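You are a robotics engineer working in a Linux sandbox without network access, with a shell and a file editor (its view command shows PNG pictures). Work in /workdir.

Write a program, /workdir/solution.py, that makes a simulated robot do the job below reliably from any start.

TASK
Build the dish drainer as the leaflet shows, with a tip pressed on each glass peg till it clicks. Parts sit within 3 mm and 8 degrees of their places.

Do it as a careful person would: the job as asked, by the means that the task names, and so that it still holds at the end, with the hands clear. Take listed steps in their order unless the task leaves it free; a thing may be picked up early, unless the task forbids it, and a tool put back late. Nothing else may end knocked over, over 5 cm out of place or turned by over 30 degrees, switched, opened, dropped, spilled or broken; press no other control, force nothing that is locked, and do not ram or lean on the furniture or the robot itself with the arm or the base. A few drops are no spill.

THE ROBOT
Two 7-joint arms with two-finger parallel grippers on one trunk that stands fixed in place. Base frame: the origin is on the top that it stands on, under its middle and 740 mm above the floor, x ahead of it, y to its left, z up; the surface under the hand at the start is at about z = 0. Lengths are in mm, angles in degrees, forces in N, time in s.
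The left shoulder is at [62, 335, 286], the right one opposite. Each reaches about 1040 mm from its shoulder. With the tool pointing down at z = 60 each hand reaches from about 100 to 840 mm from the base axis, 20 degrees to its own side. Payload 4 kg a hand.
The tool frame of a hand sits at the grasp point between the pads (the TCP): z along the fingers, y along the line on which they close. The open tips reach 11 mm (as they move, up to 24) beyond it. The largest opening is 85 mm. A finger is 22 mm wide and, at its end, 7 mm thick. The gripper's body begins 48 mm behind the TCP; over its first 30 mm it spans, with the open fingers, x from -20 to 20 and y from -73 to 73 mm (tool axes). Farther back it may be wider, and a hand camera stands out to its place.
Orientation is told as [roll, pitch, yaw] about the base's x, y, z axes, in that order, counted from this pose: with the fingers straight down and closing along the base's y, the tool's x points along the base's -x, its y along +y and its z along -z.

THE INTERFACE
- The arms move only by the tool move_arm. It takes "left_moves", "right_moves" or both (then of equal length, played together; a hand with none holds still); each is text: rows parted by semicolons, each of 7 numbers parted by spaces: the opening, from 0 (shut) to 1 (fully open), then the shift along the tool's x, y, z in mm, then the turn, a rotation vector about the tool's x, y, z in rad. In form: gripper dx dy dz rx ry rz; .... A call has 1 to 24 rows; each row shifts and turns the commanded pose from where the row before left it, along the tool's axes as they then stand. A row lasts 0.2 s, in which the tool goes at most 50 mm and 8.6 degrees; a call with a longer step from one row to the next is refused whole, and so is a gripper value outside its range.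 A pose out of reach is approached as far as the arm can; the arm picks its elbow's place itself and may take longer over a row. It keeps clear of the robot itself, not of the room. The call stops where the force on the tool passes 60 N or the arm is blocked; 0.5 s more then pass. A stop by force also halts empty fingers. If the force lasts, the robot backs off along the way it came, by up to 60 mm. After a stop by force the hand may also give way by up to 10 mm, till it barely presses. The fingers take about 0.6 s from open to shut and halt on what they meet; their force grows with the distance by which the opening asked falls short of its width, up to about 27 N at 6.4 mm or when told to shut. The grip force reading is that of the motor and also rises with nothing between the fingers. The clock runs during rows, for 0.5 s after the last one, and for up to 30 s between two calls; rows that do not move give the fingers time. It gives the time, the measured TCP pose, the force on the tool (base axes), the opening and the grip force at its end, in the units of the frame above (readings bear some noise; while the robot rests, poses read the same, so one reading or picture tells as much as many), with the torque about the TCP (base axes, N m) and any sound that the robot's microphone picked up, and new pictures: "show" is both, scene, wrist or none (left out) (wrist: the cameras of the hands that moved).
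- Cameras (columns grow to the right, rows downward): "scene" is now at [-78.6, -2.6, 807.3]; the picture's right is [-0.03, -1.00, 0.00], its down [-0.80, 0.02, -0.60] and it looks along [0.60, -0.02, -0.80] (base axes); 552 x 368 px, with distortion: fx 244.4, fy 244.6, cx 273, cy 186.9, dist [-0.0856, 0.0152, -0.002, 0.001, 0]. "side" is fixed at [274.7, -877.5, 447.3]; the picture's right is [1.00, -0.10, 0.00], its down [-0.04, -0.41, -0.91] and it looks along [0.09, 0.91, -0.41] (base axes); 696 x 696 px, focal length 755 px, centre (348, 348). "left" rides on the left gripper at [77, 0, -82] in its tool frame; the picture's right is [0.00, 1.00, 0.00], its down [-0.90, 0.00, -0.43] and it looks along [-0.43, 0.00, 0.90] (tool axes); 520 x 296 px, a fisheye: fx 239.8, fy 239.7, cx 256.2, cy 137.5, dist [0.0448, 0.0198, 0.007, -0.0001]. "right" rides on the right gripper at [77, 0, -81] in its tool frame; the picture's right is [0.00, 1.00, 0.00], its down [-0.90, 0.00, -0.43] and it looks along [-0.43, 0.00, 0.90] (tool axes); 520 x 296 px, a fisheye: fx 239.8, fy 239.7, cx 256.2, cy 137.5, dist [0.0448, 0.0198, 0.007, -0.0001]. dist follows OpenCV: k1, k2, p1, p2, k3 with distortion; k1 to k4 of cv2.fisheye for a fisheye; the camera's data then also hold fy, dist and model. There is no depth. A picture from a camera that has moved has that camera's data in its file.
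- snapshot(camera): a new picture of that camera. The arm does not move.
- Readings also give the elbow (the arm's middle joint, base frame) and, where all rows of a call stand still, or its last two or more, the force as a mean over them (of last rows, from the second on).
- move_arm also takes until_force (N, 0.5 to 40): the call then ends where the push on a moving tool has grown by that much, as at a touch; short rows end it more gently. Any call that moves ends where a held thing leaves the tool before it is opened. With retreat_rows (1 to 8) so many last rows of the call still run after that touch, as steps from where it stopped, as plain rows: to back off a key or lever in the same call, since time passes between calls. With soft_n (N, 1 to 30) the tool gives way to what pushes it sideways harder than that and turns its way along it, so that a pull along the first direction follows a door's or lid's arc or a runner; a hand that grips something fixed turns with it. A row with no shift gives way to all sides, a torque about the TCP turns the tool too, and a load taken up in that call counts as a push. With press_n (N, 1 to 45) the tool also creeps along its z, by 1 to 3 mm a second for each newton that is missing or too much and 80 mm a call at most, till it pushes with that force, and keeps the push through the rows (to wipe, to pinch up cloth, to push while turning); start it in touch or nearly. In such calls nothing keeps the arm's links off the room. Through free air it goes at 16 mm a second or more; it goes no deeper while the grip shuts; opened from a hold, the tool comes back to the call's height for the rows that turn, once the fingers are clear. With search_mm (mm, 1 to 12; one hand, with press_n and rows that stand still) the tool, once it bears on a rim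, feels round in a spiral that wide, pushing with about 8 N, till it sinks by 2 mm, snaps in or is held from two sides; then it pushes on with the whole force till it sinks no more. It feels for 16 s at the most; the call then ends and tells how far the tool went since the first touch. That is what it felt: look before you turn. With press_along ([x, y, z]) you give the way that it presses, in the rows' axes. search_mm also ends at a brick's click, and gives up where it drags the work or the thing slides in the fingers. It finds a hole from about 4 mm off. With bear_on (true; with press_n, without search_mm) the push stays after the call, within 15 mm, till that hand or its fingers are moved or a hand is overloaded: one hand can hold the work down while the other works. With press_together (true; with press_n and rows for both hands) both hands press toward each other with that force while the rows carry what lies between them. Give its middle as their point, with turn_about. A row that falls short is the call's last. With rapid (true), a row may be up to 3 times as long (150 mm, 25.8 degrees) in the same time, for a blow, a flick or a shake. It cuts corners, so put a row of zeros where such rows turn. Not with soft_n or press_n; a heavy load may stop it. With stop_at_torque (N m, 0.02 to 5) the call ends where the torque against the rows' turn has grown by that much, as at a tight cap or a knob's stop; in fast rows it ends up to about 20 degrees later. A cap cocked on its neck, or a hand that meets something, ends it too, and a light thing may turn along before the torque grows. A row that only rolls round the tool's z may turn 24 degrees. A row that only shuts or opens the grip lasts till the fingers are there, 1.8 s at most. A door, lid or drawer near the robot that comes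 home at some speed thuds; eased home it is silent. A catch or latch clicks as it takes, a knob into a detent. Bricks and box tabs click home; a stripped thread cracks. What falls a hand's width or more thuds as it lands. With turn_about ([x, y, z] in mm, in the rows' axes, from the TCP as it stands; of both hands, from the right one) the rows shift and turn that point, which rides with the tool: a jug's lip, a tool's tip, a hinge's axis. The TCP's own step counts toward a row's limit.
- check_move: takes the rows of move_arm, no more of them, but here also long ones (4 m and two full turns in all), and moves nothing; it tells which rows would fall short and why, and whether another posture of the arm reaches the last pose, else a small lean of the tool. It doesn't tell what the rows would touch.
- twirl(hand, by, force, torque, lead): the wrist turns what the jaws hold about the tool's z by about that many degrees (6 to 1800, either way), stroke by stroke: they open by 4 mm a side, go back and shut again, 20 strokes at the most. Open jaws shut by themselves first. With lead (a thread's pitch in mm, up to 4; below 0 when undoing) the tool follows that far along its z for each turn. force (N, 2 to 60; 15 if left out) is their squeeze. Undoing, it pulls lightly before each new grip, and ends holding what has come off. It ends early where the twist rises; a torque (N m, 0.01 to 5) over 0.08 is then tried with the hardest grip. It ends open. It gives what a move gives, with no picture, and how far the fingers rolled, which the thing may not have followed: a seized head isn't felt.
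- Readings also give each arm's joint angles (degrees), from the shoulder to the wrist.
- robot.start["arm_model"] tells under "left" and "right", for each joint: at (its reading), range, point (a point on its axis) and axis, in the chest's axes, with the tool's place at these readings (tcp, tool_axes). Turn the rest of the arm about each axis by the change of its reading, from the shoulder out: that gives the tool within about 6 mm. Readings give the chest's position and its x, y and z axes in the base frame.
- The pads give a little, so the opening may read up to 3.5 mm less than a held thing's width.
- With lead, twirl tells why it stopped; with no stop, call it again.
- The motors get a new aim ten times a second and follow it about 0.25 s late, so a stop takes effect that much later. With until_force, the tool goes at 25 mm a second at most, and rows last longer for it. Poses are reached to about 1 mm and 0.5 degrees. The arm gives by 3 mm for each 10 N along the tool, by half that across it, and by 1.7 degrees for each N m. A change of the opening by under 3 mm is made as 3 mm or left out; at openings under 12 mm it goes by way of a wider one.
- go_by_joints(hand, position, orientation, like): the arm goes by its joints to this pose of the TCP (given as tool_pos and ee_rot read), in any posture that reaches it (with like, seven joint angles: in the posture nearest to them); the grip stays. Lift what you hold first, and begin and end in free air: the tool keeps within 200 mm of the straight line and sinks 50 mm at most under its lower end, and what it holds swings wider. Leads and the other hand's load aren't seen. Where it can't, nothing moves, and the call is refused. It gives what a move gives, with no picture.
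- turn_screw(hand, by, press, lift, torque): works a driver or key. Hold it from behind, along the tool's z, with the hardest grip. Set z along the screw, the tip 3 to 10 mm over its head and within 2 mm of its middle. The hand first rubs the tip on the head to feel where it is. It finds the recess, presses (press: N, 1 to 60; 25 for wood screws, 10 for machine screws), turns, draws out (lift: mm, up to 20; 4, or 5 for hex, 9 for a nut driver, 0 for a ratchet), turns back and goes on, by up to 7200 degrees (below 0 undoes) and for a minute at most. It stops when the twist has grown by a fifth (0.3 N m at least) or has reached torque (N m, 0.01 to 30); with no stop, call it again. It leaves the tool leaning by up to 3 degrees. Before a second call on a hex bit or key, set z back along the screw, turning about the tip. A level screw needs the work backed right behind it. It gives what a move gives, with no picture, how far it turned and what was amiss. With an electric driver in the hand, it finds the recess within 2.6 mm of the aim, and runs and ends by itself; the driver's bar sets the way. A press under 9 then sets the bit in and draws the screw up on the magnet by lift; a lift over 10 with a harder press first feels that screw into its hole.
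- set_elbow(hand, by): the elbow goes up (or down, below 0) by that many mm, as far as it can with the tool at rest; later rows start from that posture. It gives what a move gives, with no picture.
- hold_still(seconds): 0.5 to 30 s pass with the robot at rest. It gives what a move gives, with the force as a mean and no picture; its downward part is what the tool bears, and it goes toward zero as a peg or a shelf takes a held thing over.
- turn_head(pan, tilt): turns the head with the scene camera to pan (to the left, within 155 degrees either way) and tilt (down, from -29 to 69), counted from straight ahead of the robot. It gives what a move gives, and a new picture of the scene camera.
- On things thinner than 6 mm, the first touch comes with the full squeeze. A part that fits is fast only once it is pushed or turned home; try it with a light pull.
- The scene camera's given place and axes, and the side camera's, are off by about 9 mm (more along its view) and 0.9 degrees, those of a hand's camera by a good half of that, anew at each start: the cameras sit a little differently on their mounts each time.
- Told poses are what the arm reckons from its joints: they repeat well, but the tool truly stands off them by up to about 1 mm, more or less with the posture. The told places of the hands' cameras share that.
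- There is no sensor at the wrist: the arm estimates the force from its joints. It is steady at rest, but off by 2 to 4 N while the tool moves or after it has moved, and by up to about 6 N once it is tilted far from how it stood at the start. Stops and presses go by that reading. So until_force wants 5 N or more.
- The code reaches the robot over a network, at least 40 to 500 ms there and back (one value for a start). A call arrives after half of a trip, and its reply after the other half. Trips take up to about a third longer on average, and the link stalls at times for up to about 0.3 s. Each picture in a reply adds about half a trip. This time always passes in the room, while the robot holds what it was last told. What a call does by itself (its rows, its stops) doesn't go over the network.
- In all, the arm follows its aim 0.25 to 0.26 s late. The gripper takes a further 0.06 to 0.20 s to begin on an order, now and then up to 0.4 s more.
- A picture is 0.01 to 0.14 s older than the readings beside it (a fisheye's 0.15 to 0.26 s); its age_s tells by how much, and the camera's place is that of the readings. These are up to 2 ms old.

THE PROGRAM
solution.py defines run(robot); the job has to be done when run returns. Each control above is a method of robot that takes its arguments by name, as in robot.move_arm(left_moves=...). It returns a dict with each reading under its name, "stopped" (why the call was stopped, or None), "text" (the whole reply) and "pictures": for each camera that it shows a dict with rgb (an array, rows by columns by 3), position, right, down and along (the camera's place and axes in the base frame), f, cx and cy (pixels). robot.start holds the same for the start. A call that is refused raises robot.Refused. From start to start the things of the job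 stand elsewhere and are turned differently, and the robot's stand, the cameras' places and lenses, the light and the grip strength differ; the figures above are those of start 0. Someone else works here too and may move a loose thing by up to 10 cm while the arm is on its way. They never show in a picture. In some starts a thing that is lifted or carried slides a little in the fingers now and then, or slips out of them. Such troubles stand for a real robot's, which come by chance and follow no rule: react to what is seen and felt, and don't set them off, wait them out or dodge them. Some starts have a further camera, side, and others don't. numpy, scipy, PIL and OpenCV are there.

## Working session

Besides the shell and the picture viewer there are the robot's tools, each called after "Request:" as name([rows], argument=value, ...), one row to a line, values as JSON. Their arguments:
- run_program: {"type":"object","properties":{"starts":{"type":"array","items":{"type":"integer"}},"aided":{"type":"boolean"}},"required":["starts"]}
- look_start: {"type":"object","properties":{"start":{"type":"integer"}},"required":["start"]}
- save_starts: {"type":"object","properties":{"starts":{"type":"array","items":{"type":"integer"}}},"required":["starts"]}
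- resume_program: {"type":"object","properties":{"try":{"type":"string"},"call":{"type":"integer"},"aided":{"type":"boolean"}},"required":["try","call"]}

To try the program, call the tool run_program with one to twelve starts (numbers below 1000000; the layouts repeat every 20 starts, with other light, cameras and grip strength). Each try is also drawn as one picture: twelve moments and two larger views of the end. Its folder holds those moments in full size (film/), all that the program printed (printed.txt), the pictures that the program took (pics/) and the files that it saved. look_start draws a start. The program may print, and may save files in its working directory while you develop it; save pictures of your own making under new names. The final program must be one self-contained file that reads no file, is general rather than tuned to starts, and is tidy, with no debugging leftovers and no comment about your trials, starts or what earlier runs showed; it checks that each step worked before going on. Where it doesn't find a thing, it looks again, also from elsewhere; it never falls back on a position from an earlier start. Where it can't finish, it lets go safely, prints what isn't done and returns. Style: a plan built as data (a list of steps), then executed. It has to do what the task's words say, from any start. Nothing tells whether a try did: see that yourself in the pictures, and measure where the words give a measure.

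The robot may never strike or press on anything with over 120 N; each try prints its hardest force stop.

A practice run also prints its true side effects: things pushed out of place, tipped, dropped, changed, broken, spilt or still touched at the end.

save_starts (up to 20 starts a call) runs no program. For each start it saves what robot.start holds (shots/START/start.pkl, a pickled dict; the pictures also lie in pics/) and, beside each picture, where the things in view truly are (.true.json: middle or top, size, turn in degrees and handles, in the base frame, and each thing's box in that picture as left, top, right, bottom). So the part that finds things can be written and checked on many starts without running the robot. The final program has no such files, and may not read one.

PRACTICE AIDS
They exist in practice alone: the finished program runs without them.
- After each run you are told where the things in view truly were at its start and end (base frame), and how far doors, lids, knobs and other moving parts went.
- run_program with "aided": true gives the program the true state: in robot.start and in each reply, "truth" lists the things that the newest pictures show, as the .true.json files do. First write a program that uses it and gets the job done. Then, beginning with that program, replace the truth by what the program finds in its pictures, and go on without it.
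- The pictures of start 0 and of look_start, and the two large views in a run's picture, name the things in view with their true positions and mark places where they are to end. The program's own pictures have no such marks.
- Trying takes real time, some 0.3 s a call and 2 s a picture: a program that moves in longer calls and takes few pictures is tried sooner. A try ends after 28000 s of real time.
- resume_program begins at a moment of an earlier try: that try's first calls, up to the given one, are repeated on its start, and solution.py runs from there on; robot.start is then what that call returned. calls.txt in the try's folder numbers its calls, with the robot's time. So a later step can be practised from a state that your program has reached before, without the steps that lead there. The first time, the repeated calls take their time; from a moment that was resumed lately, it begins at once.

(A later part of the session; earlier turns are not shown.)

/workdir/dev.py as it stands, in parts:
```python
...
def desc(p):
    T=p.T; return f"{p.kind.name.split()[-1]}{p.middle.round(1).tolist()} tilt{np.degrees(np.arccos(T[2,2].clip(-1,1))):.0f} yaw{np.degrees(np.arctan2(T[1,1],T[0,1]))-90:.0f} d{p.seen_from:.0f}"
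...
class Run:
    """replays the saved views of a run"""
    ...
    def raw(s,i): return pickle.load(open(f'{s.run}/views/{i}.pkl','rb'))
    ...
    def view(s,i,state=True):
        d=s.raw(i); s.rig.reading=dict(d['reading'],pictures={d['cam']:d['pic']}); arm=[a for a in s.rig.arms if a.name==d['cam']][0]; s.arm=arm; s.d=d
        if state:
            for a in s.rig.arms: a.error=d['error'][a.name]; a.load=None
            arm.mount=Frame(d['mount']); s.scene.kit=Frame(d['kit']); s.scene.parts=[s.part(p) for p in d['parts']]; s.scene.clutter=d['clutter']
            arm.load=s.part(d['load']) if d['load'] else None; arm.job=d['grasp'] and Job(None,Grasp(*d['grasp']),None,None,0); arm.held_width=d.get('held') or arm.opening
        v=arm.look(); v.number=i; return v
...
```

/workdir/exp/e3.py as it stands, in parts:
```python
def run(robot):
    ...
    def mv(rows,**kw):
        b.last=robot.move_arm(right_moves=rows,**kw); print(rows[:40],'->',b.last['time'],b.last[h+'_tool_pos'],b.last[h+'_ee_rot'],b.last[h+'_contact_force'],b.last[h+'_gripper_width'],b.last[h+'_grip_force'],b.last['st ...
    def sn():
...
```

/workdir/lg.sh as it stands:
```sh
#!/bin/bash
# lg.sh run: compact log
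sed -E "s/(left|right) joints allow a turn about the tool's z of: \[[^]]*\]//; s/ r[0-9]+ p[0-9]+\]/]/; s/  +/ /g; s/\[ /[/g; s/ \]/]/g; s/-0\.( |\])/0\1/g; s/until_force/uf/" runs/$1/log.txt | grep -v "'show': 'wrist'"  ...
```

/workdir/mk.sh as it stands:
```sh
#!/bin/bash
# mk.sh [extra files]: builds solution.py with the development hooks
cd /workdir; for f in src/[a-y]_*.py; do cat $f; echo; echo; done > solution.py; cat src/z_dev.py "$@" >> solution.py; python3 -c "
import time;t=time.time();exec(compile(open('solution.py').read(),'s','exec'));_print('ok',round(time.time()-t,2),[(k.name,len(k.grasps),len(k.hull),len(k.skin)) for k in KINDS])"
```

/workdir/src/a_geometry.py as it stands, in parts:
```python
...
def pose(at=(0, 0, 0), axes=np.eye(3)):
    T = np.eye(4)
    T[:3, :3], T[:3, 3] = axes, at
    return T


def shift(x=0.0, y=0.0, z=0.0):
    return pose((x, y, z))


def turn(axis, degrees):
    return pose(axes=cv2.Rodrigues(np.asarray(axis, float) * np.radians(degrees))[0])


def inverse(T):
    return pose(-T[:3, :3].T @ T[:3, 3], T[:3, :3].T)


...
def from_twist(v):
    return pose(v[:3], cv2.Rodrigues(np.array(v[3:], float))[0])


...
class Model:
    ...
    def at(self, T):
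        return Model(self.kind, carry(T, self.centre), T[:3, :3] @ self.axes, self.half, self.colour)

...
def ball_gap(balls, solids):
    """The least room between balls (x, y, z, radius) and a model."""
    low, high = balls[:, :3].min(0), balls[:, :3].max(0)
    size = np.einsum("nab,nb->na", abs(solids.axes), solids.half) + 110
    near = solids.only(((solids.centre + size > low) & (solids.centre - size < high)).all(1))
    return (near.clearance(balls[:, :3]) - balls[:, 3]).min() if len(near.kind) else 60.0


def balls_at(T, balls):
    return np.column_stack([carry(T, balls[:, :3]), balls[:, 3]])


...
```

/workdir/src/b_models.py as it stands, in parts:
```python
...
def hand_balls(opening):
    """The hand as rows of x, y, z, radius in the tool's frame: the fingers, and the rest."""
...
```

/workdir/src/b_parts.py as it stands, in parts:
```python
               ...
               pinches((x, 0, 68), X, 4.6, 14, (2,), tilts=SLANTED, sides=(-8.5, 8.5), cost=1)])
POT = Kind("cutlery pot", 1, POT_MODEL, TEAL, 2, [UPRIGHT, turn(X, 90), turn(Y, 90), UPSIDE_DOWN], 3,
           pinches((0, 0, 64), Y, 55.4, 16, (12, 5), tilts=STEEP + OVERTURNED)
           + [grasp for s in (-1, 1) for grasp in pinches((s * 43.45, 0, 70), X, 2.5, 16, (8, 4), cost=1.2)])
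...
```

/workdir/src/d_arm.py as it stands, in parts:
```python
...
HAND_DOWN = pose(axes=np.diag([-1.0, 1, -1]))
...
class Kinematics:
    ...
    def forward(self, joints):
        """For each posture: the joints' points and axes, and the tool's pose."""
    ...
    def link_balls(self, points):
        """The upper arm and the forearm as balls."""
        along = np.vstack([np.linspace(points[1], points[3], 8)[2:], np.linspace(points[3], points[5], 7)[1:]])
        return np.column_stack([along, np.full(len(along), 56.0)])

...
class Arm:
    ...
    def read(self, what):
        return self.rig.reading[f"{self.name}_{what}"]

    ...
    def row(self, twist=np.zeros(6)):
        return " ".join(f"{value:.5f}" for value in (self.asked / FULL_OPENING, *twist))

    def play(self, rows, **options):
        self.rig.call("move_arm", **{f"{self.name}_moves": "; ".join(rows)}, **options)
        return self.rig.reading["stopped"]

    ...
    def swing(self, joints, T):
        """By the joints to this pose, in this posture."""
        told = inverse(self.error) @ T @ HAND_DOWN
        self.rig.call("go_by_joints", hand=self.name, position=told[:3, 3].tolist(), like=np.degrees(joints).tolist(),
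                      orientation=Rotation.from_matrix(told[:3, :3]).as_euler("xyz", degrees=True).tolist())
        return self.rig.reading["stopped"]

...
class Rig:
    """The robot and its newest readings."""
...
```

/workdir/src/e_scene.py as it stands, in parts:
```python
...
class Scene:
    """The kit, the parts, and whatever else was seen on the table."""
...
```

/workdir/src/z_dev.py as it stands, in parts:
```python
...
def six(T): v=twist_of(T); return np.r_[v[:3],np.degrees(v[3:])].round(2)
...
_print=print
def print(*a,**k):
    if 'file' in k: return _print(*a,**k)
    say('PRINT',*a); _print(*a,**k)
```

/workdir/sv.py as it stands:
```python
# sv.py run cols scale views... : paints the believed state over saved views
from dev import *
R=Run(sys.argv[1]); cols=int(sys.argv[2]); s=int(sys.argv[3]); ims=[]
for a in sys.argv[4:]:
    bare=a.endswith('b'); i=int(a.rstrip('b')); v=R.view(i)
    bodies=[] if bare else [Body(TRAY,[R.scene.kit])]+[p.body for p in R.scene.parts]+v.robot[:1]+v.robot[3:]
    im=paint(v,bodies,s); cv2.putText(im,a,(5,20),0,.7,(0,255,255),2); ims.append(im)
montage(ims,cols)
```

View /workdir/v/m.png

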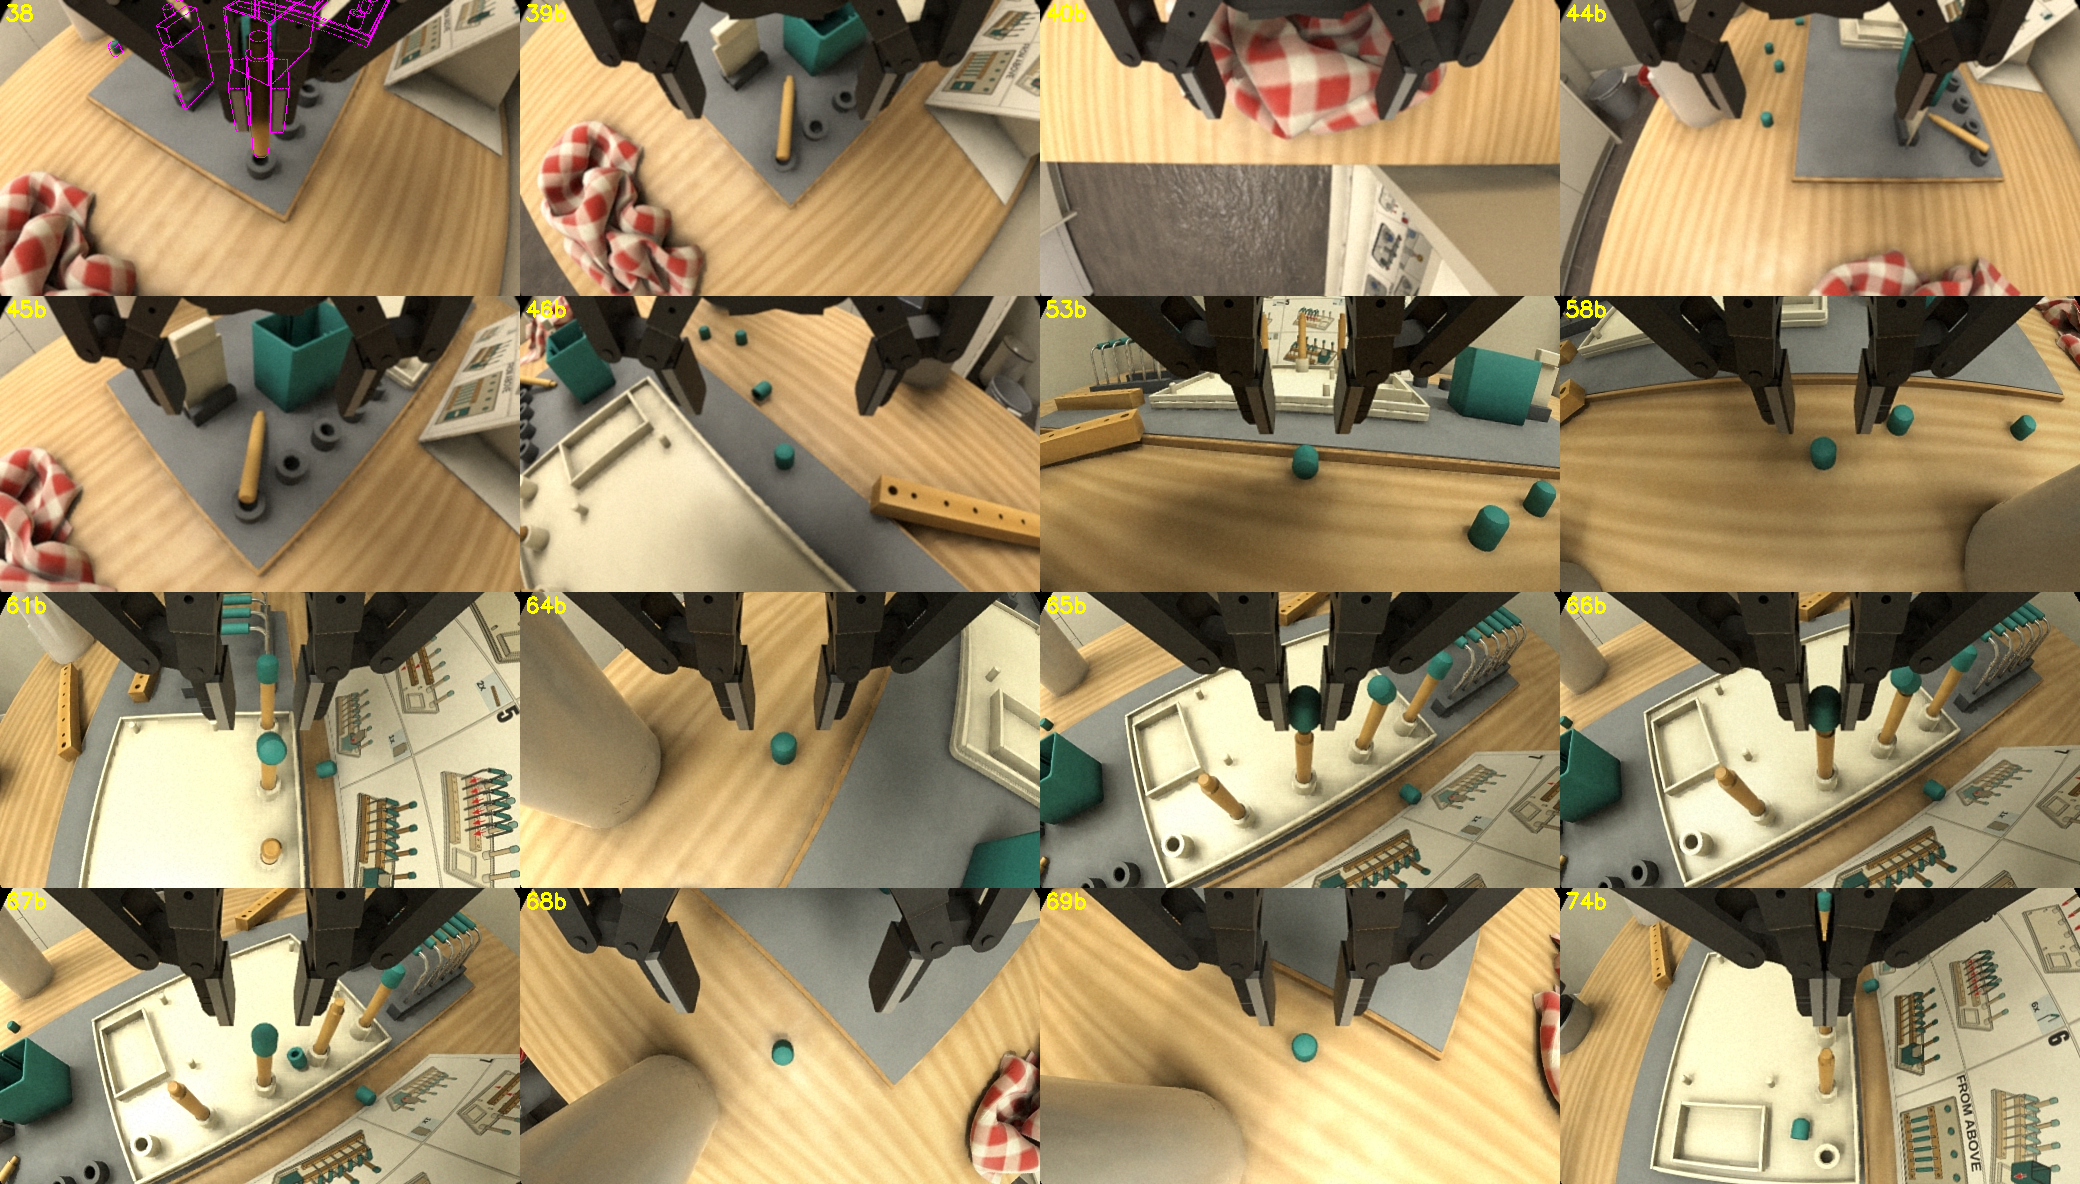

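```bash
cd /workdir; export OMP_NUM_THREADS=1 OPENBLAS_NUM_THREADS=1; cat > rp.py <<'E'
import re,ast
def replies(run):
    out={}
    for blk in open(f'runs/{run}/replies.txt').read().split('--- ')[1:]:
        head,_,body=blk.partition('\n'); n=int(head.split()[0]); d=dict(head=head,ctl=head.split()[1],text=body)
        for l in body.split('\n'):
            k,_,v=l.partition(': ')
            try: d[k]=ast.literal_eval(v)
            except Exception: pass
        out[n]=d
    return out
E
python3 - <<'E'
from dev import *
from rp import replies
R=Run('010_start21'); P=replies('010_start21')
for i in (0,45,46,47,51,52,53,70):
    d=R.raw(i); print(i,d['call'],[(x['centre'],x['yaw'],x['tilt']) for x in d['reading'].get('truth') or [] if x['name']=='cutlery pot'])
R.view(45); pot=[p for p in R.scene.parts if p.kind is POT][0]; print(desc(pot))
for n in range(177,219):
  for a in R.rig.arms:
    k=f'{a.name}_joint angles'
    if k not in P[n] or k not in P[n-1]: continue
    q0,q1=np.radians(P[n-1][k]),np.radians(P[n][k])
    if abs(q0-q1).max()<0.05: continue
    pts,_,tools=a.kin.forward(np.linspace(q0,q1,30)); hb=np.vstack(hand_balls(P[n][a.name+'_gripper_width']))
    g=[min(min(ball_gap(balls_at(T,hb),m),ball_gap(a.kin.link_balls(p),m)) for p,T in zip(pts,tools)) for m in (POT.model.at(pot.T),POT.model.at(shift(-56,-4)@pot.T))]
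    print(n,P[n]['ctl'],a.name,P[n][a.name+'_tool_pos'],np.round(g),np.degrees(q1).round())
E
```

```text
0 5 [([396.0, -291.0, 50.0], -5.0, 0)]
45 178 [([396.0, -291.0, 50.0], -5.0, 0)]
46 181 [([340.0, -295.0, 50.0], -4.0, 0)]
47 184 [([340.0, -295.0, 50.0], -4.0, 0)]
51 208 [([340.0, -295.0, 50.0], -4.0, 0)]
52 211 [([340.0, -295.0, 50.0], -4.0, 0)]
53 217 [([340.0, -295.0, 50.0], -4.0, 0)]
70 326 [([406.0, -300.0, 39.0], -167.0, 90)]
pot[397.0, -290.4, 50.5] tilt1 yaw85 d339
177 go_by_joints right [445.8, -398.0, 109.3] [53. 60.] [-15.  29.  -4. 110.  -1.  44. -33.]
179 go_by_joints right [244.2, -2.6, 174.9] [24. 50.] [ 55.  22.  -7. 106.   3.  57. -18.]
180 move_arm right [245.2, -3.7, 107.8] [60. 60.] [ 55.  29.  -7. 112.   4.  45. -18.]
183 go_by_joints right [235.1, -10.0, 81.4] [60. 60.] [ 55.  29.  -9. 120.  10.  33. -11.]
185 move_arm right [236.6, -10.6, 46.0] [60. 60.] [ 56.  33.  -7. 121.  11.  26. -12.]
188 move_arm right [235.7, -10.7, 76.5] [60. 60.] [ 55.  29.  -9. 120.  10.  31. -11.]
189 go_by_joints right [462.9, 86.6, 195.5] [60. 60.] [46. 41. -0. 66.  1. 72. 13.]
190 move_arm right [463.0, 87.2, 162.5] [60. 60.] [46. 43. -0. 69.  1. 67. 13.]
192 move_arm right [463.3, 86.8, 154.6] [60. 60.] [45. 42. -1. 73.  0. 63. 14.]
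204 move_arm right [460.8, 83.5, 171.6] [60. 60.] [45. 42. -1. 71.  0. 66. 14.]
207 go_by_joints right [197.4, -78.4, 97.8] [60. 60.] [ 59.  21.  -2. 129.   0.  34. -16.]
210 go_by_joints right [189.7, -89.6, 70.7] [60. 60.] [ 64.  22.   3. 137.  -2.  20. -29.]
213 go_by_joints right [498.2, -113.3, 362.3] [60. 60.] [ 31.   2.   5. 105.  -1.  39. -15.]
214 go_by_joints right [458.3, -399.0, 756.7] [60. 60.] [-10. -19.   0.  73.   0.  58.  -0.]
215 go_by_joints left [501.6, 24.8, 367.6] [60. 60.] [42. 13. -3. 88. 23. 56. 17.]
216 go_by_joints left [162.1, -95.5, 64.4] [60. 60.] [ 95.  45.  -5. 104.  46.  55.  36.]
218 move_arm left [183.0, -92.1, 36.5] [60. 60.] [ 94.  48.  -4. 106.  51.  50.  34.]
```

```bash
cd /workdir; tail -1 runs/010_start21/log.txt | cut -c1-60; tail -1 runs/010_start25/log.txt | cut -c1-60; ls runs/010_start25/views | wc -l; ./lg.sh 010_start25 150 | awk '/===== tip 1/,/===== tip 5/' | grep -vE "align|view" | sed -E "s/stopped in row ([0-9]+) \([a-z]+ hand\):/stop\1/; s/^\[[0-9]+s /[/" | head -70
```

```text
[979s c424 r1985 p210] PRINT Not done: peg 5, tip 4, tip 5, 
[2516s c956 r4522 p882] PRINT Not done: tip 4, tip 5, rail 2
248
[c133] ===== tip 1
[c137] job 2.7s tip[198.8, -96.4, 8.3] tilt90 yaw-180 d194 None
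[c137] job 0.4s tip[141.2, -25.9, 10.1] tilt0 yaw-0 d208 right g0 cost0.79 pick tilt0 cam60 place tilt0 cam60
[c144] taken w 14.1 load [0.5 0. -0.1 0. -0.1 0.]
[c146] mv 1 {} foot [-0.6 -0.5 22.7 0 0.3 0] F [0.9 -2.1 -0.2] w 15.7
[c148] mv 2 {'uf': 8} foot [0.3 -0.1 16.9 -0.2 0.2 0] F [0.3 -3. 0.8] w 16.3
[c150] mv 2 {'uf': 8} foot [0.1 0.7 14. 0.2 0.1 0.] F [-0.2 -1.8 1.7] w 16.3
[c151] mv 2 {'uf': 8} foot [0 -0.7 12.3 0.2 -0.5 0] F [0. -1.7 1.6] w 16.3
[c152] mv 9 {'uf': 7} foot [0.1 0.4 6.2 -0.1 -0.1 0.] F [-0.5 -2.9 4.5] w 16.3
[c153] mv 4 {} foot [0.7 1.4 5. 0. 0.2 0.] F [0. -3.3 6.2] w 16.3
[c154] mv 4 {} foot [0.6 -0.4 4.1 0 -0.1 0.] F [0.4 -3.1 9.5] w 16.3
[c155] mv 4 {} foot [-1. -0.6 -0.3 -0.1 -0.1 0.] F [0.6 -3.1 7.4] w 16.3 heard: snap
[c156] mv 2 {} foot [-1. -0.8 -0.1 -0.3 0. 0] F [0.2 -3.1 3.5] w 16.3
[c159] verify tip 1 36 home True 1.00 [-0.6 -1. 0.9 -0.1 0.3 0]
[c159] ===== tip 2
[c159] job 3.3s tip[198.8, -96.4, 8.3] tilt90 yaw-180 d194 None
[c164] job 1.7s tip[198.8, -96.4, 8.3] tilt90 yaw-180 d194 None
[c164] job 0.3s tip[200.4, -323.6, 10.1] tilt0 yaw-0 d194 left g0 cost1.22 pick tilt0 cam-0 place tilt1 cam-0
[c168] PRINT tip 2: the peg tip is not as it was last seen
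[c171] search done; missing []
[c171] job 2.9s tip[198.8, -96.4, 8.3] tilt90 yaw-180 d194 None
[c173] job 4.0s tip[198.8, -96.4, 8.3] tilt90 yaw-180 d194 None
[c173] job 2.9s tip[159.5, -261.0, 10.1] tilt0 yaw-0 d194 left g5 cost0.99 pick tilt15 cam-90 place tilt15 cam-30
[c180] taken w 14.1 load [0.5 0. 0.1 0. 0.1 0.]
[c181] mv 4 {} foot [-304.1 -282.7 62.4 -0.6 0.1 0] F [1.4 -1.5 0.1] w 14.1
[c183] mv 1 {} foot [-0.9 0.3 23.7 -0.4 -0.6 0.] F [-0.1 -1.8 -0.4] w 15.2
[c185] mv 1 {'uf': 8} foot [-0.2 -0.3 17.1 -0.2 -0.2 0.] F [0.8 -2.3 0.5] w 16.8
[c187] mv 1 {'uf': 8} foot [-0.4 0.4 14. 0.3 0.4 0.] F [0.3 -1.4 1.1] w 16.8
[c188] mv 2 {'uf': 8} foot [0.1 0.4 12.1 0.3 -0.1 0] F [0.8 -1.2 1.] w 16.8
[c189] mv 8 {'uf': 7} foot [0.3 -0.5 5.1 -0.2 -0.2 0.] F [0. -0.6 0.8] w 16.8
[c190] mv 4 {} foot [0.3 0 1.3 -0.2 -0.2 0.] F [0.4 -1.2 1.4] w 16.8
[c191] mv 4 {} foot [0.2 0. 0.2 -0.2 0.3 0] F [-0.3 -0.8 3.] w 16.8
[c192] mv 4 {} foot [-0.4 -0.5 -1.5 0.2 0.2 0.] F [-0.1 -1.1 5.8] w 16.8
[c193] mv 4 {} foot [0.6 0.1 -3.2 -0.1 -0.4 0.] F [-0.5 -1.2 7.6] w 16.8
[c194] mv 2 {} foot [0.4 1. -3. 0.1 -0.2 0] F [-0.5 -1.5 3.3] w 16.8
[c197] verify tip 2 44 home False 1.00 [0.4 -0.3 0.1 0.4 0.5 0.]
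[c197] PRESS_HOME
[c201] ! move_arm stop14 the force on the tool changed by as much as was asked; the commanded pose now lies on the row's 
[c208] verify tip 2 46 home True 1.00 [-0.2 -0.1 -0.6 0.1 0.4 0.]
[c208] ===== tip 3
[c208] job 1.7s tip[198.8, -96.4, 8.3] tilt90 yaw-180 d194 None
[c208] job 0.7s tip[155.4, -376.4, 10.0] tilt0 yaw-0 d196 left g6 cost1.52 pick tilt15 cam30 place tilt15 cam30
[c216] taken w 14.1 load [-0.4 0. 0 0. 0.2 0.]
[c217] mv 2 {} foot [-307.6 -334. -7.4 -0.3 0.2 0] F [-0.7 -1.8 0.2] w 14.1
[c219] mv 1 {} foot [0.7 0.7 23.5 0. -0.2 0] F [-0.2 0.4 0.6] w 15.7
[c221] mv 2 {'uf': 8} foot [0.3 0 17.9 0. 0. 0.] F [-0.3 -0.5 0.4] w 16.8
[c223] mv 2 {'uf': 8} foot [0 0.6 13.4 0.2 -0.1 0] F [0.4 -0.6 0.9] w 16.8
[c224] mv 2 {'uf': 8} foot [-0.3 -0.5 12.4 -0.4 0.4 0] F [0.3 -0.8 0.9] w 16.8
[c225] mv 9 {'uf': 7} foot [1.2 -0.6 6.4 0.1 -0.2 0] F [-0.2 -1.1 5.9] w 16.8
[c226] mv 4 {} foot [-0.5 -0.8 4.5 0.1 -0.2 0] F [0.3 -1.6 7.3] w 16.8
[c227] mv 4 {} foot [0.5 0.1 3.6 -0.1 -0.2 0.] F [-0.2 -1.3 11.6] w 16.8
[c228] mv 4 {} foot [0.4 0.2 -0.5 -0.1 0 0.] F [0. -0.9 9.6] w 16.8 heard: snap
[c229] mv 3 {} foot [-0.2 0.7 -0.3 -0.1 0.3 0] F [0.4 -1.4 3.4] w 16.8
[c232] verify tip 3 50 home True 1.00 [-0.2 -0.2 0.1 0. 0. 0.]
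[c232] ===== tip 4
[c232] job 2.0s tip[198.8, -96.4, 8.3] tilt90 yaw-180 d194 None
[c232] job 2.5s tip[198.4, -413.0, 10.0] tilt0 yaw-0 d204 right g14 cost3.24 pick tilt30 cam180 place tilt30 cam-60
[c240] ! move_arm stop3 the force on the tool changed by as much as was asked; the commanded pose now lies on the row's 
[c242] PRINT tip 4: the fingers missed the peg tip
[c242] job 3.0s tip[198.8, -96.4, 8.3] tilt90 yaw-180 d194 None
[c245] job 3.5s tip[198.8, -96.4, 8.3] tilt90 yaw-180 d194 None
[c245] job 3.4s tip[198.8, -413.5, 10.0] tilt0 yaw-0 d195 right g14 cost2.42 pick tilt30 cam180 place tilt30 cam-60
[c250] ! move_arm stop3 the force on the tool changed by as much as was asked; the commanded pose now lies on the row's 
[c252] PRINT tip 4: the fingers missed the peg tip
[c252] job 3.7s tip[198.8, -96.4, 8.3] tilt90 yaw-180 d194 None
[c255] job 3.7s tip[198.8, -96.4, 8.3] tilt90 yaw-180 d194 None
[c255] job 4.9s tip[198.9, -413.3, 10.0] tilt0 yaw-0 d194 right g14 cost2.45 pick tilt30 cam-180 place tilt30 cam-60
[c260] ! move_arm stop3 the force on the tool changed by as much as was asked; the commanded pose now lies on the row's 
[c262] PRINT tip 4: the fingers missed the peg tip
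[c262] job 2.8s tip[198.8, -96.4, 8.3] tilt90 yaw-180 d194 None
```

```bash
cd /workdir; ./lg.sh 010_start25 170 | awk '/===== rail 2/,/===== tip 4/' | grep -vE "^\[[0-9s c]*\] view [0-9]+ \([0-9.]+s\) -([a-z]+)\[[^;]*; \+\1[^;]*;$" | sed -E "s/stopped in row ([0-9]+) \([a-z]+ hand\):/stop\1/; s/^\[[0-9]+s /[/; s/'press_along': \[[^]]*\]//" | head -75
```

```text
[c399] ===== rail 2
[c403] job 0.2s rail[139.7, 184.6, 17.2] tilt4 yaw76 d201 right g1 cost1.06 pick tilt4 cam166 place tilt0 cam90
[c406] PRINT rail 2: the bamboo rail is not as it was last seen
[c406] job 0.0s rail[84.4, 199.9, 25.3] tilt86 yaw76 d175 None
[c406] job 0.0s rail[84.4, 199.9, 25.3] tilt86 yaw76 d175 None
[c406] job 0.0s rail[84.4, 199.9, 25.3] tilt86 yaw76 d175 None
[c406] ===== hoop 1
[c406] ===== hoop 2
[c406] ===== hoop 3
[c406] ===== hoop 4
[c406] ===== hoop 5
[c406] ===== hoop 6
[c406] ===== pot
[c406] job 0.1s pot[356.7, -275.0, 48.4] tilt0 yaw0 d216 right g0 cost0.62 pick tilt0 cam0 place tilt0 cam-0
[c413] taken w 56.0 load [0.4 0. -0.3 0. -0.1 0.]
[c415] mv 2 {} foot [-0.8 -0.6 26.3 0 0.2 0.3] F [0.1 -0.4 -0.3] w 56.0
[c416] align 86 load [-1.4 0.8 2.2 0.3 -1.4 0.3] tool [0.7 0 -0.9] ok 0.53
[c417] mv 2 {'uf': 8} foot [0.9 1.3 21.4 0.3 -0.4 0.] F [1.1 -1.1 0.3] w 56.0
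[c418] align 87 load [0 0.1 0.1 -0.1 0 0] tool [0. 0.1 -0.1] ok 0.53
[c419] mv 2 {'uf': 8} foot [-1.1 -0.7 18. -0.3 0.3 0.] F [1.1 0.3 -0.4] w 56.0
[c420] mv 2 {'uf': 8} foot [0.7 0.5 16.5 0.2 -0.3 0.] F [0.6 -1.1 0.2] w 56.0
[c421] mv 9 {'uf': 7} foot [0 0.7 12.2 0.2 0.2 -0.1] F [0.7 -2.2 6.2] w 56.0
[c422] mv 2 {'press_n': 9, 'search_mm': 3, } foot [12.6 -1. 6.2 0. -8.4 -0.2] F [-1
[c423] mv 3 {} foot [12.5 -0.8 10.6 0. -8.4 -0.2] F [-0.4 -2.9 -1.5] w 56.0
[c424] mv 2 {'uf': 9} foot [7.4 -0.4 7.8 0. -4.6 -0.2] F [-0.1 -0.3 -1.2] w 56.0 stop2 F
[c425] align 88 load [0. 0.1 -0.1 0.4 0.1 0.1] tool [-0.2 -0.1 -0.1] ok 0.54
[c426] mv 2 {'uf': 14} foot [2.6 -0.1 7.3 0.2 -0.7 0] F [-0.3 -2.4 9.9] w 56.0
[c427] align 89 load [-1.2 0. -0.6 0.1 4. 0.1] tool [-0.2 0. 0.2] ok 0.54
[c428] mv 3 {} foot [4.8 0.3 23. 0.1 -3.9 0.] F [-0.1 -2.7 -0.9] w 56.0
[c429] align 90 load [0.5 -0.2 -0.9 -0.8 1. -0.1] tool [0.8 0.6 0.6] ok 0.55
[c430] mv 1 {'uf': 8} foot [-0.5 0.1 22.2 0.1 0. -0.3] F [0.1 -1.5 -0.8] w 56.0
[c431] align 91 load [-0.5 0.1 0.6 0.5 -0.5 0] tool [-1.1 -0.3 0.2] ok 0.53
[c432] mv 2 {'uf': 8} foot [0.6 -0.4 18.4 0 0 0.1] F [-0.5 -0.4 0.9] w 56.0
[c433] mv 2 {'uf': 8} foot [-0.2 -0.1 14.9 0 0 0.1] F [-0.6 -0.8 1.] w 56.0
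[c434] mv 7 {'uf': 7} foot [-0.4 0.5 12.4 0.5 0.2 0.1] F [0. -1.4 2.1] w 56.0 stop7 F
[c435] mv 2 {'press_n': 9, 'search_mm': 3, } foot [-4.4 -2.9 -0.4 -0.4 0.9 0.3] F [1.
[c436] mv 3 {} foot [-4.1 -2.5 3.8 -0.4 0.9 0.3] F [0.6 -1.1 -2.1] w 56.0
[c437] mv 13 {'uf': 9} foot [-3.5 -2.2 -1. 0.2 0.7 0.2] F [-1.4 -2.8 1.] w 56.0 stop10 F
[c440] verify pot 92 home True 0.63 [1.3 -0.2 -0.6 -0.1 -0.5 0.2]
[c440] ===== divider
[c440] job 0.2s divider[358.1, -384.7, 57.7] tilt0 yaw-0 d0 right g0 cost0.71 pick tilt0 cam-90 place tilt1 cam-90
[c448] taken w 12.0 load [0. 0.2 -0.3 0.3 0. 0.]
[c450] mv 2 {} foot [0.4 -1.1 86.2 -0.5 -0.1 -0.3] F [2.2 -1.9 -0.3] w 12.0
[c451] align 94 load [0.6 -0.1 0.2 -0.1 -0.8 0.3] tool [-2. 0.2 -0.7] ok 0.81
[c452] mv 2 {'uf': 8} foot [0.2 0 81.6 0. 0. 0.] F [1.8 -2.8 -0.3] w 12.0
[c453] align 95 load [0 0 0 0. 0. 0.] tool [-0.3 -0.1 -0.4] ok 0.79
[c454] mv 2 {'uf': 8} foot [0.3 -0.3 78.6 -0.1 -0.1 0.1] F [1.1 -1.8 -0.4] w 12.0
[c455] mv 2 {'uf': 8} foot [-0.8 -0.1 75.6 -0.1 -0.1 0.1] F [0.3 -1.2 -0.9] w 12.0
[c456] mv 8 {'uf': 7} foot [0.5 0 68. -0.1 -0.1 0.1] F [0.1 -1.5 -0.9] w 12.0
[c457] mv 5 {'uf': 9} foot [-0.6 0.3 50.9 0.3 -0.1 0.1] F [1.3 0.2 -0.7] w 12.0
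[c458] mv 6 {'uf': 9} foot [0 0 27.3 -0.1 0.3 0.1] F [0.3 -0.5 -0.1] w 12.0
[c459] mv 7 {'uf': 9} foot [0 -0.1 3. -0.1 -0.2 -0.4] F [0.6 -2.8 1.4] w 12.0
[c460] mv 11 {'uf': 9} foot [0.2 0.1 2.9 0.2 -0.1 -0.1] F [0. -2.8 2.1] w 12.0 stop6 F
[c461] align 96 load [-0.2 -0.1 0.1 -0.2 -1.9 0] tool [-0.5 -0.2 0.3] ok 0.83
[c462] mv 11 {'uf': 14} foot [0.3 2.2 2.1 1.3 0.1 0.1] F [0.5 -2.2 1.9] w 12.0 stop8 F
[c463] align 97 load [0. 0 0.1 0 -0.2 0.] tool [-0.3 0. 0] ok 0.81
[c464] mv 11 {} foot [0.2 1.8 86.2 0.1 -0.1 -0.1] F [0.1 -1.4 -1.9] w 12.0
[c465] align 98 load [0.2 0.1 -0.1 0.2 2. 0] tool [-0.3 0.4 -0.3] ok 0.76
[c466] mv 3 {'uf': 8} foot [-0.3 0 81.2 0 0 0.4] F [0.5 -2.5 -0.7] w 12.0
[c467] align 99 load [0. 0 0 0. 0 0.] tool [-0.4 -0.3 -0.3] ok 0.80
[c468] mv 1 {'uf': 8} foot [0 -0.1 78.4 0.1 0.1 -0.1] F [0.6 -2.3 -0.8] w 12.0
[c469] mv 2 {'uf': 8} foot [0 1.1 75.9 0.1 0.1 -0.1] F [0.5 -2.1 -1.3] w 12.0
[c470] mv 8 {'uf': 7} foot [0.6 -0.1 69.2 0.1 -0.4 -0.1] F [-2.3 -1. -0.2] w 12.0
[c471] mv 5 {'uf': 9} foot [-0.3 -0.4 50.9 -0.3 0. 0.3] F [0.7 -2.4 -1.2] w 12.0
[c472] mv 6 {'uf': 9} foot [0.3 -0.7 27.4 -0.3 0. -0.2] F [2.2 -1.5 -0.6] w 12.0
[c473] mv 7 {'uf': 9} foot [0. 0.5 2.7 0.3 0. 0.3] F [1.3 -2. -0.3] w 12.0
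[c474] mv 11 {'uf': 9} foot [-0.3 0.6 2.8 0.3 0 0.3] F [1.2 -2.5 0.8] w 12.0 stop6 F
[c475] align 100 load [-0.2 -0.1 0.1 -0.2 -1.7 -0.1] tool [0.3 -0.2 0.5] ok 0.79
[c478] verify divider 101 home False 0.94 [0. -0.2 3.6 0.5 0.1 -0.1]
[c478] PRINT divider: the pot divider is not seated
[c478] job 0.1s divider[355.6, -152.1, 74.1] tilt1 yaw0 d0 right g0 cost0.38 pick tilt1 cam-90 place tilt1 cam-90
[c484] taken w 12.0 load [0. 0.6 -0.6 0.1 0. 0.]
[c485] mv 3 {} foot [-1. 1.5 145.2 0.4 0.2 0] F [-0.4 -0.2 -1.4] w 12.0
[c487] mv 2 {} foot [0.5 0.2 86.7 0. -0.4 0] F [0. -2.5 -0.9] w 12.0
[c488] align 103 load [0.7 -0.1 0.3 0.1 -0.2 0.4] tool [-0.3 -0.2 -0.3] ok 0.80
```

```bash
cd /workdir; export OMP_NUM_THREADS=1 OPENBLAS_NUM_THREADS=1; python3 sv.py 010_start25 2 2 85 87 92 100 101 81; python3 - <<'E'
from dev import *
R=Run('010_start25'); print(R.raw(90)['kit'][:3,3])
for i in (85,87,92,93,96,100,101,102):
    d=R.raw(i); print(i,d['call'],[(x['name'][-4:],x['centre'],x['yaw'],x['tilt'],x.get('size')) for x in d['reading'].get('truth') or [] if x['name'] in('cutlery pot','pot divider')])
E
```

```text
[385.7  -39.66   0.01]
85 409 [(' pot', [358.0, -275.0, 50.0], -90.0, 0, [56.0, 90.0, 78.0]), ('ider', [358.0, -385.0, 58.0], -90.0, 0, [49.0, 12.0, 94.0])]
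87 418 [(' pot', [359.0, -150.0, 84.0], -90.0, 1, [56.0, 90.0, 78.0]), ('ider', [358.0, -385.0, 58.0], -90.0, 0, [49.0, 12.0, 94.0])]
92 440 [(' pot', [356.0, -153.0, 60.0], -90.0, 0, [56.0, 90.0, 78.0]), ('ider', [358.0, -385.0, 58.0], -90.0, 0, [49.0, 12.0, 94.0])]
93 444 [(' pot', [356.0, -153.0, 60.0], -90.0, 0, [56.0, 90.0, 78.0]), ('ider', [358.0, -385.0, 58.0], -90.0, 0, [49.0, 12.0, 94.0])]
96 461 [(' pot', [356.0, -153.0, 60.0], -90.0, 1, [56.0, 90.0, 78.0]), ('ider', [356.0, -152.0, 72.0], -89.0, 1, [49.0, 12.0, 94.0])]
100 475 [(' pot', [355.0, -154.0, 60.0], -89.0, 0, [56.0, 90.0, 78.0]), ('ider', [355.0, -153.0, 72.0], -89.0, 0, [49.0, 12.0, 94.0])]
101 478 [(' pot', [355.0, -154.0, 60.0], -89.0, 0, [56.0, 90.0, 78.0]), ('ider', [356.0, -154.0, 72.0], -89.0, 0, [49.0, 12.0, 94.0])]
102 480 [(' pot', [355.0, -154.0, 60.0], -89.0, 0, [56.0, 90.0, 78.0]), ('ider', [356.0, -154.0, 72.0], -89.0, 0, [49.0, 12.0, 94.0])]
```

View /workdir/v/m.png

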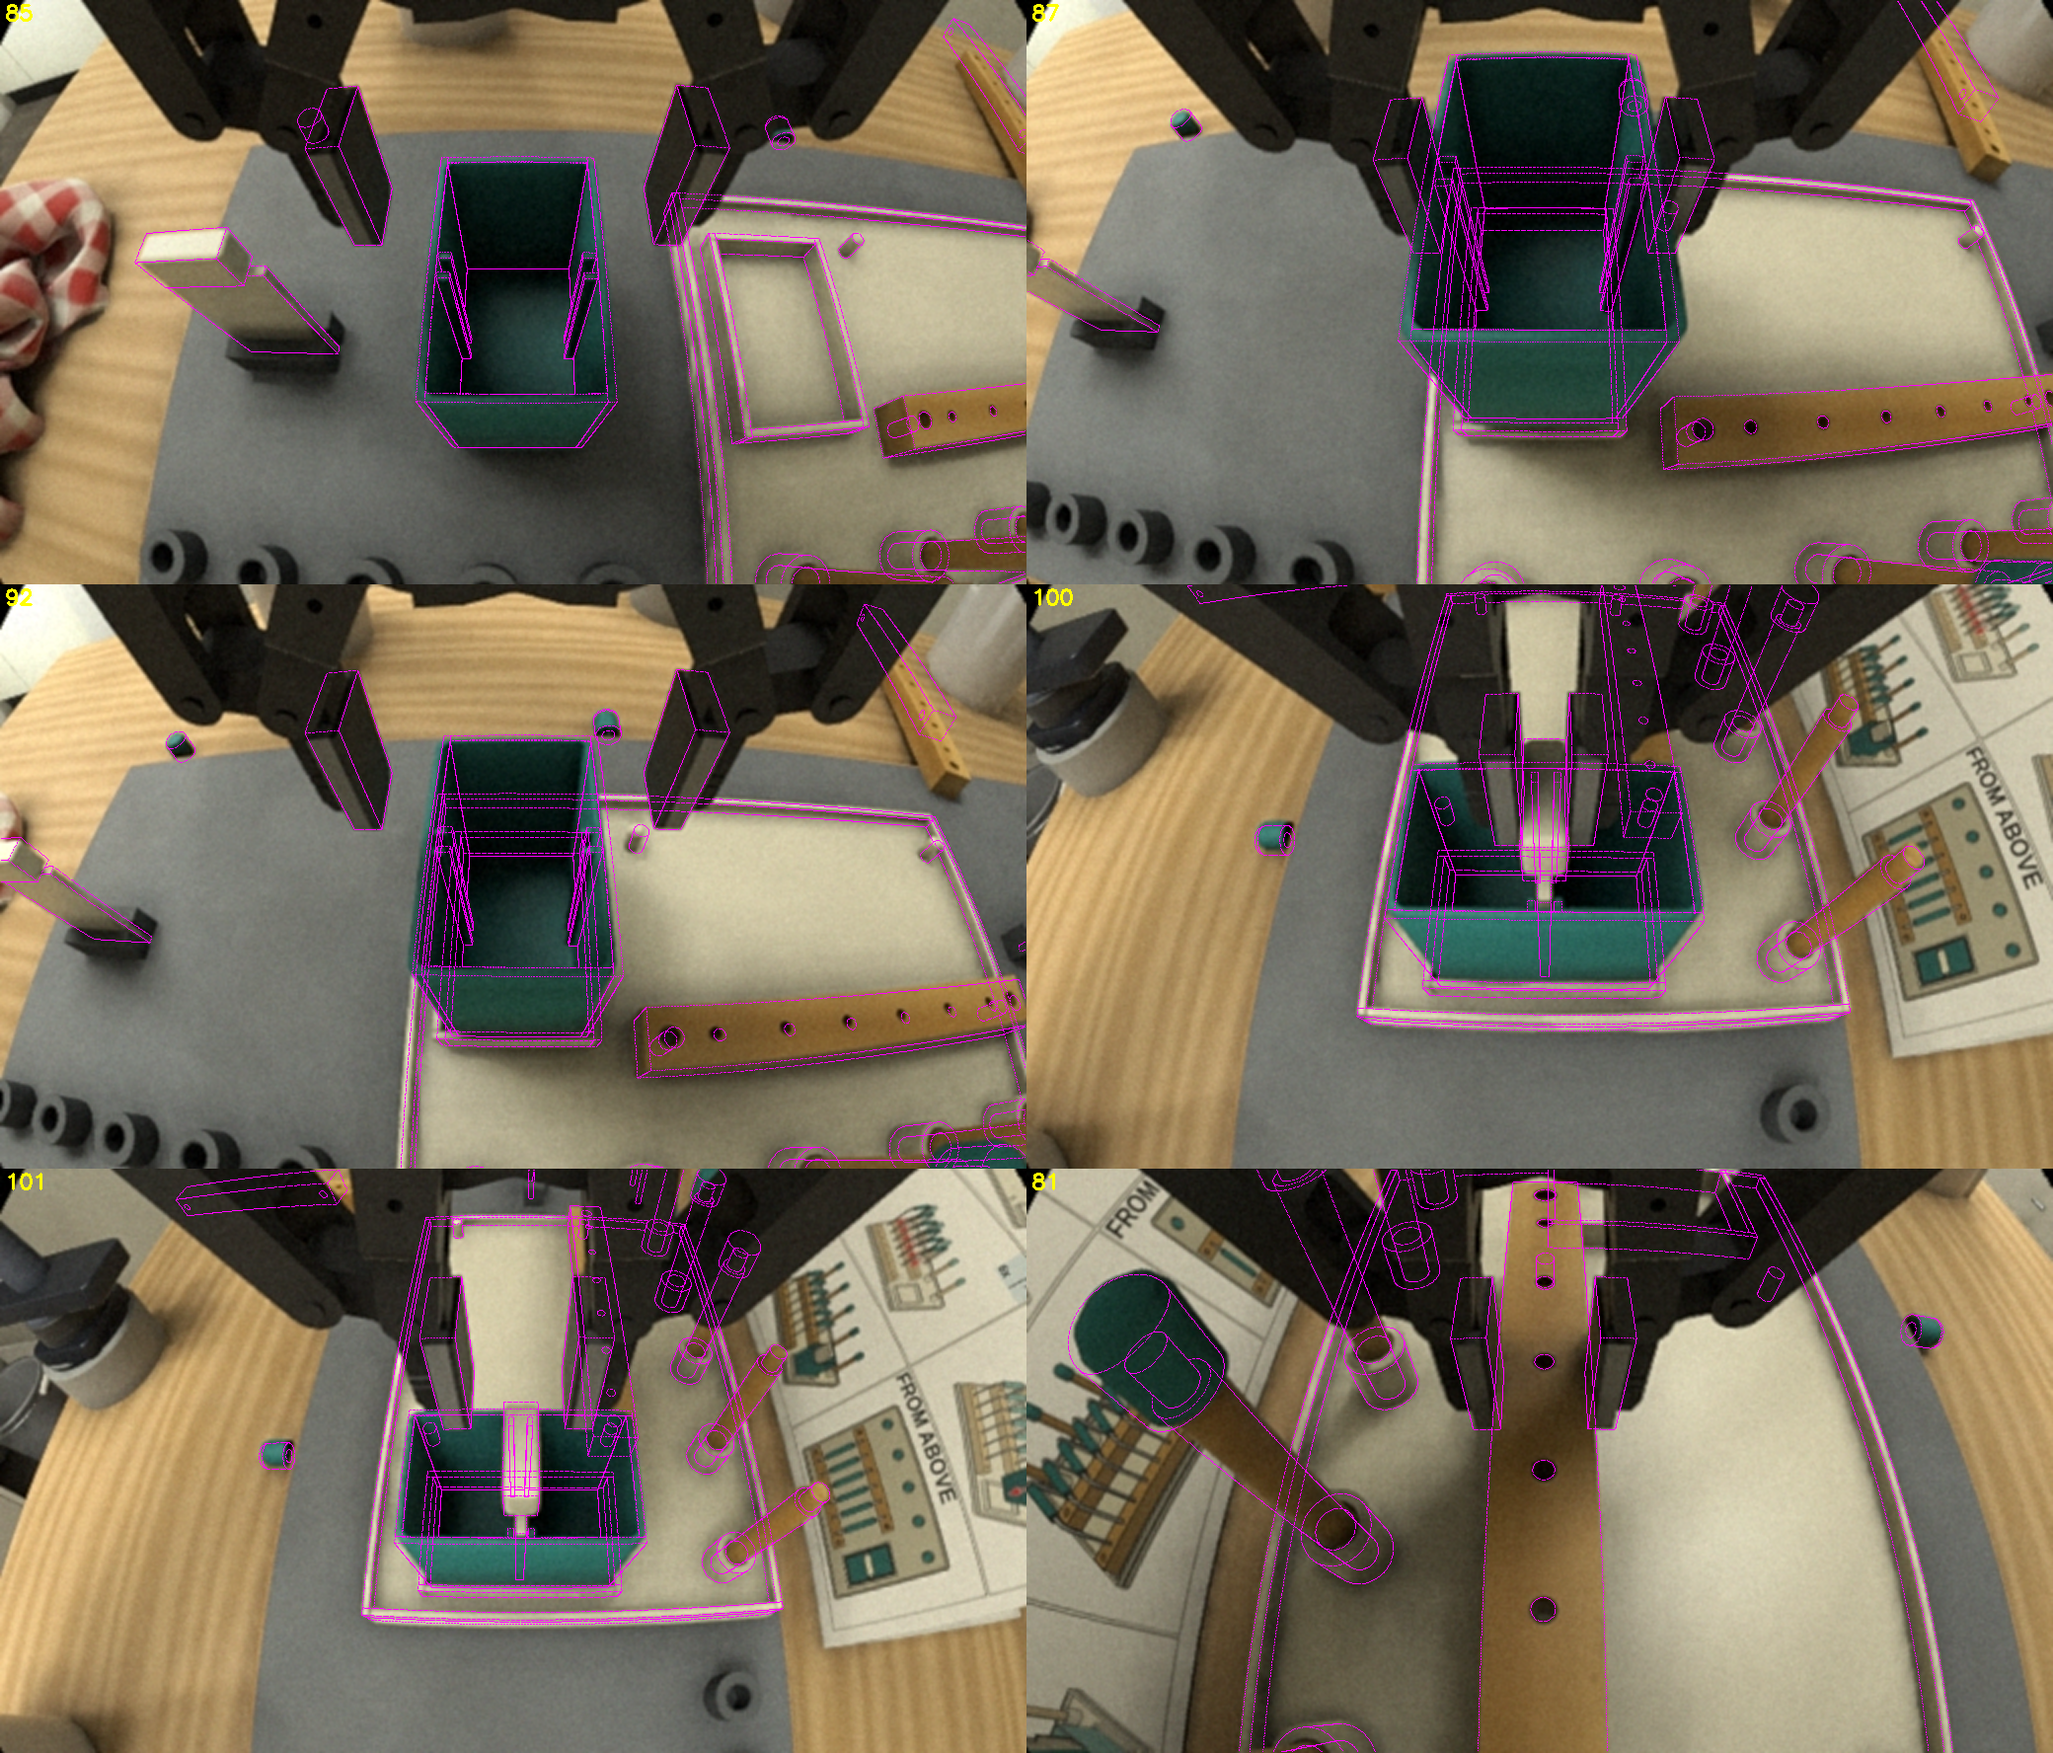

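```bash
cd /workdir; cat exp/res.py; cat > exp/noise.py <<'E'
def run(robot):
    rig=Rig(robot); sc=Scene(rig); arm=rig.arms[1]; out=open('noise.txt','w')
    rng=np.random.default_rng(0)
    T=pose((440,-120,230),(turn(Z,150)@HAND_DOWN)[:3,:3])
    arm.swing(np.radians([20,30,-2,104,2,46,-53]),T); C=T.copy()
    def step(tag,tw,n=1,rest=0,**k):
        nonlocal C
        arm.play([arm.row(np.array(tw,float))]*n+[arm.row()]*rest,**k)
        for _ in range(n): C=C@from_twist(np.array(tw,float))
        _print(tag,six(inverse(C)@arm.told),np.round(arm.read('contact_force'),1),np.round(arm.read('joint angles'),1),file=out)
    _print('swing',six(inverse(C)@arm.told),file=out)
    for i in range(3): step('zero',[0]*6)
    for i in range(10): step('down3',[0,0,1,0,0,0],3)
    for i in range(2): step('zero',[0]*6,2)
    for i in range(6): step('down.5',[0,0,.5,0,0,0],1)
    for i in range(5): step('up3',[0,0,-1,0,0,0],3)
    for i in range(6): step('x.3',[.3,0,0,0,0,0])
    for i in range(6): step('x-.3',[-.3,0,0,0,0,0])
    for i in range(4): step('tiny',[.02,0,0,0,0,0])
    for i in range(5): step('down3 rest',[0,0,1,0,0,0],3,5)
    for i in range(5): step('down3 uf',[0,0,1,0,0,0],3,until_force=7)
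    for i in range(3): step('down12',[0,0,.5,0,0,0],24)
    for i in range(4): step('up20',[0,0,-20,0,0,0]); step('down20',[0,0,20,0,0,0])
    for i in range(4): step('soft',[0,0,1,0,0,0],3,soft_n=5)
E
./mk.sh exp/noise.py
```

```text
def restore(robot,run,i):
    import pickle,glob
    base='/workdir/runs/'+run; now=robot.start; first=pickle.load(open(base+'/start.pkl','rb'))
    robot.start=dict(first,**now); rig=Rig(robot); sc=Scene(rig); d=pickle.load(open(f'{base}/views/{i}.pkl','rb'))
    KN={k.name:k for k in KINDS}
    def part(p):
        ch=[]
        for T,E,sp in p['chain']: f=Frame(E); f.T=T; f.spread=sp; ch.append(f)
        q=Part(KN[p['kind']],ch,p['seen'],p['standing']); q.slot=p['slot'] and next(x for x in PLAN if x.name==p['slot']); q.home=p.get('home',True); return q
    mounts=d.get('mounts')
    if not mounts:
        mounts={}
        for k in range(8,len(glob.glob(base+'/views/*'))): e=pickle.load(open(f'{base}/views/{k}.pkl','rb')); mounts[e['cam']]=e['mount']
    for a in rig.arms:
        a.error=d['error'][a.name]; a.mount=Frame(mounts[a.name])
        if a.name==d['cam']:
            arm=a
            if d['load']: a.load=part(d['load']); a.job=Job(None,Grasp(*d['grasp']),None,None,0); a.held_width=d.get('held') or a.opening; a.asked=0
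    sc.kit=Frame(d['kit']); sc.parts=[part(p) for p in d['parts']]; sc.clutter=d['clutter']
    return rig,sc,arm
SL={s.name:s for s in PLAN}
ok 0.69 [('glass peg', 25, 120, 8), ('peg tip', 55, 68, 10), ('bamboo rail', 135, 304, 88), ('plate hoop', 26, 360, 40), ('cutlery pot', 42, 908, 70), ('pot divider', 43, 156, 23)]
```

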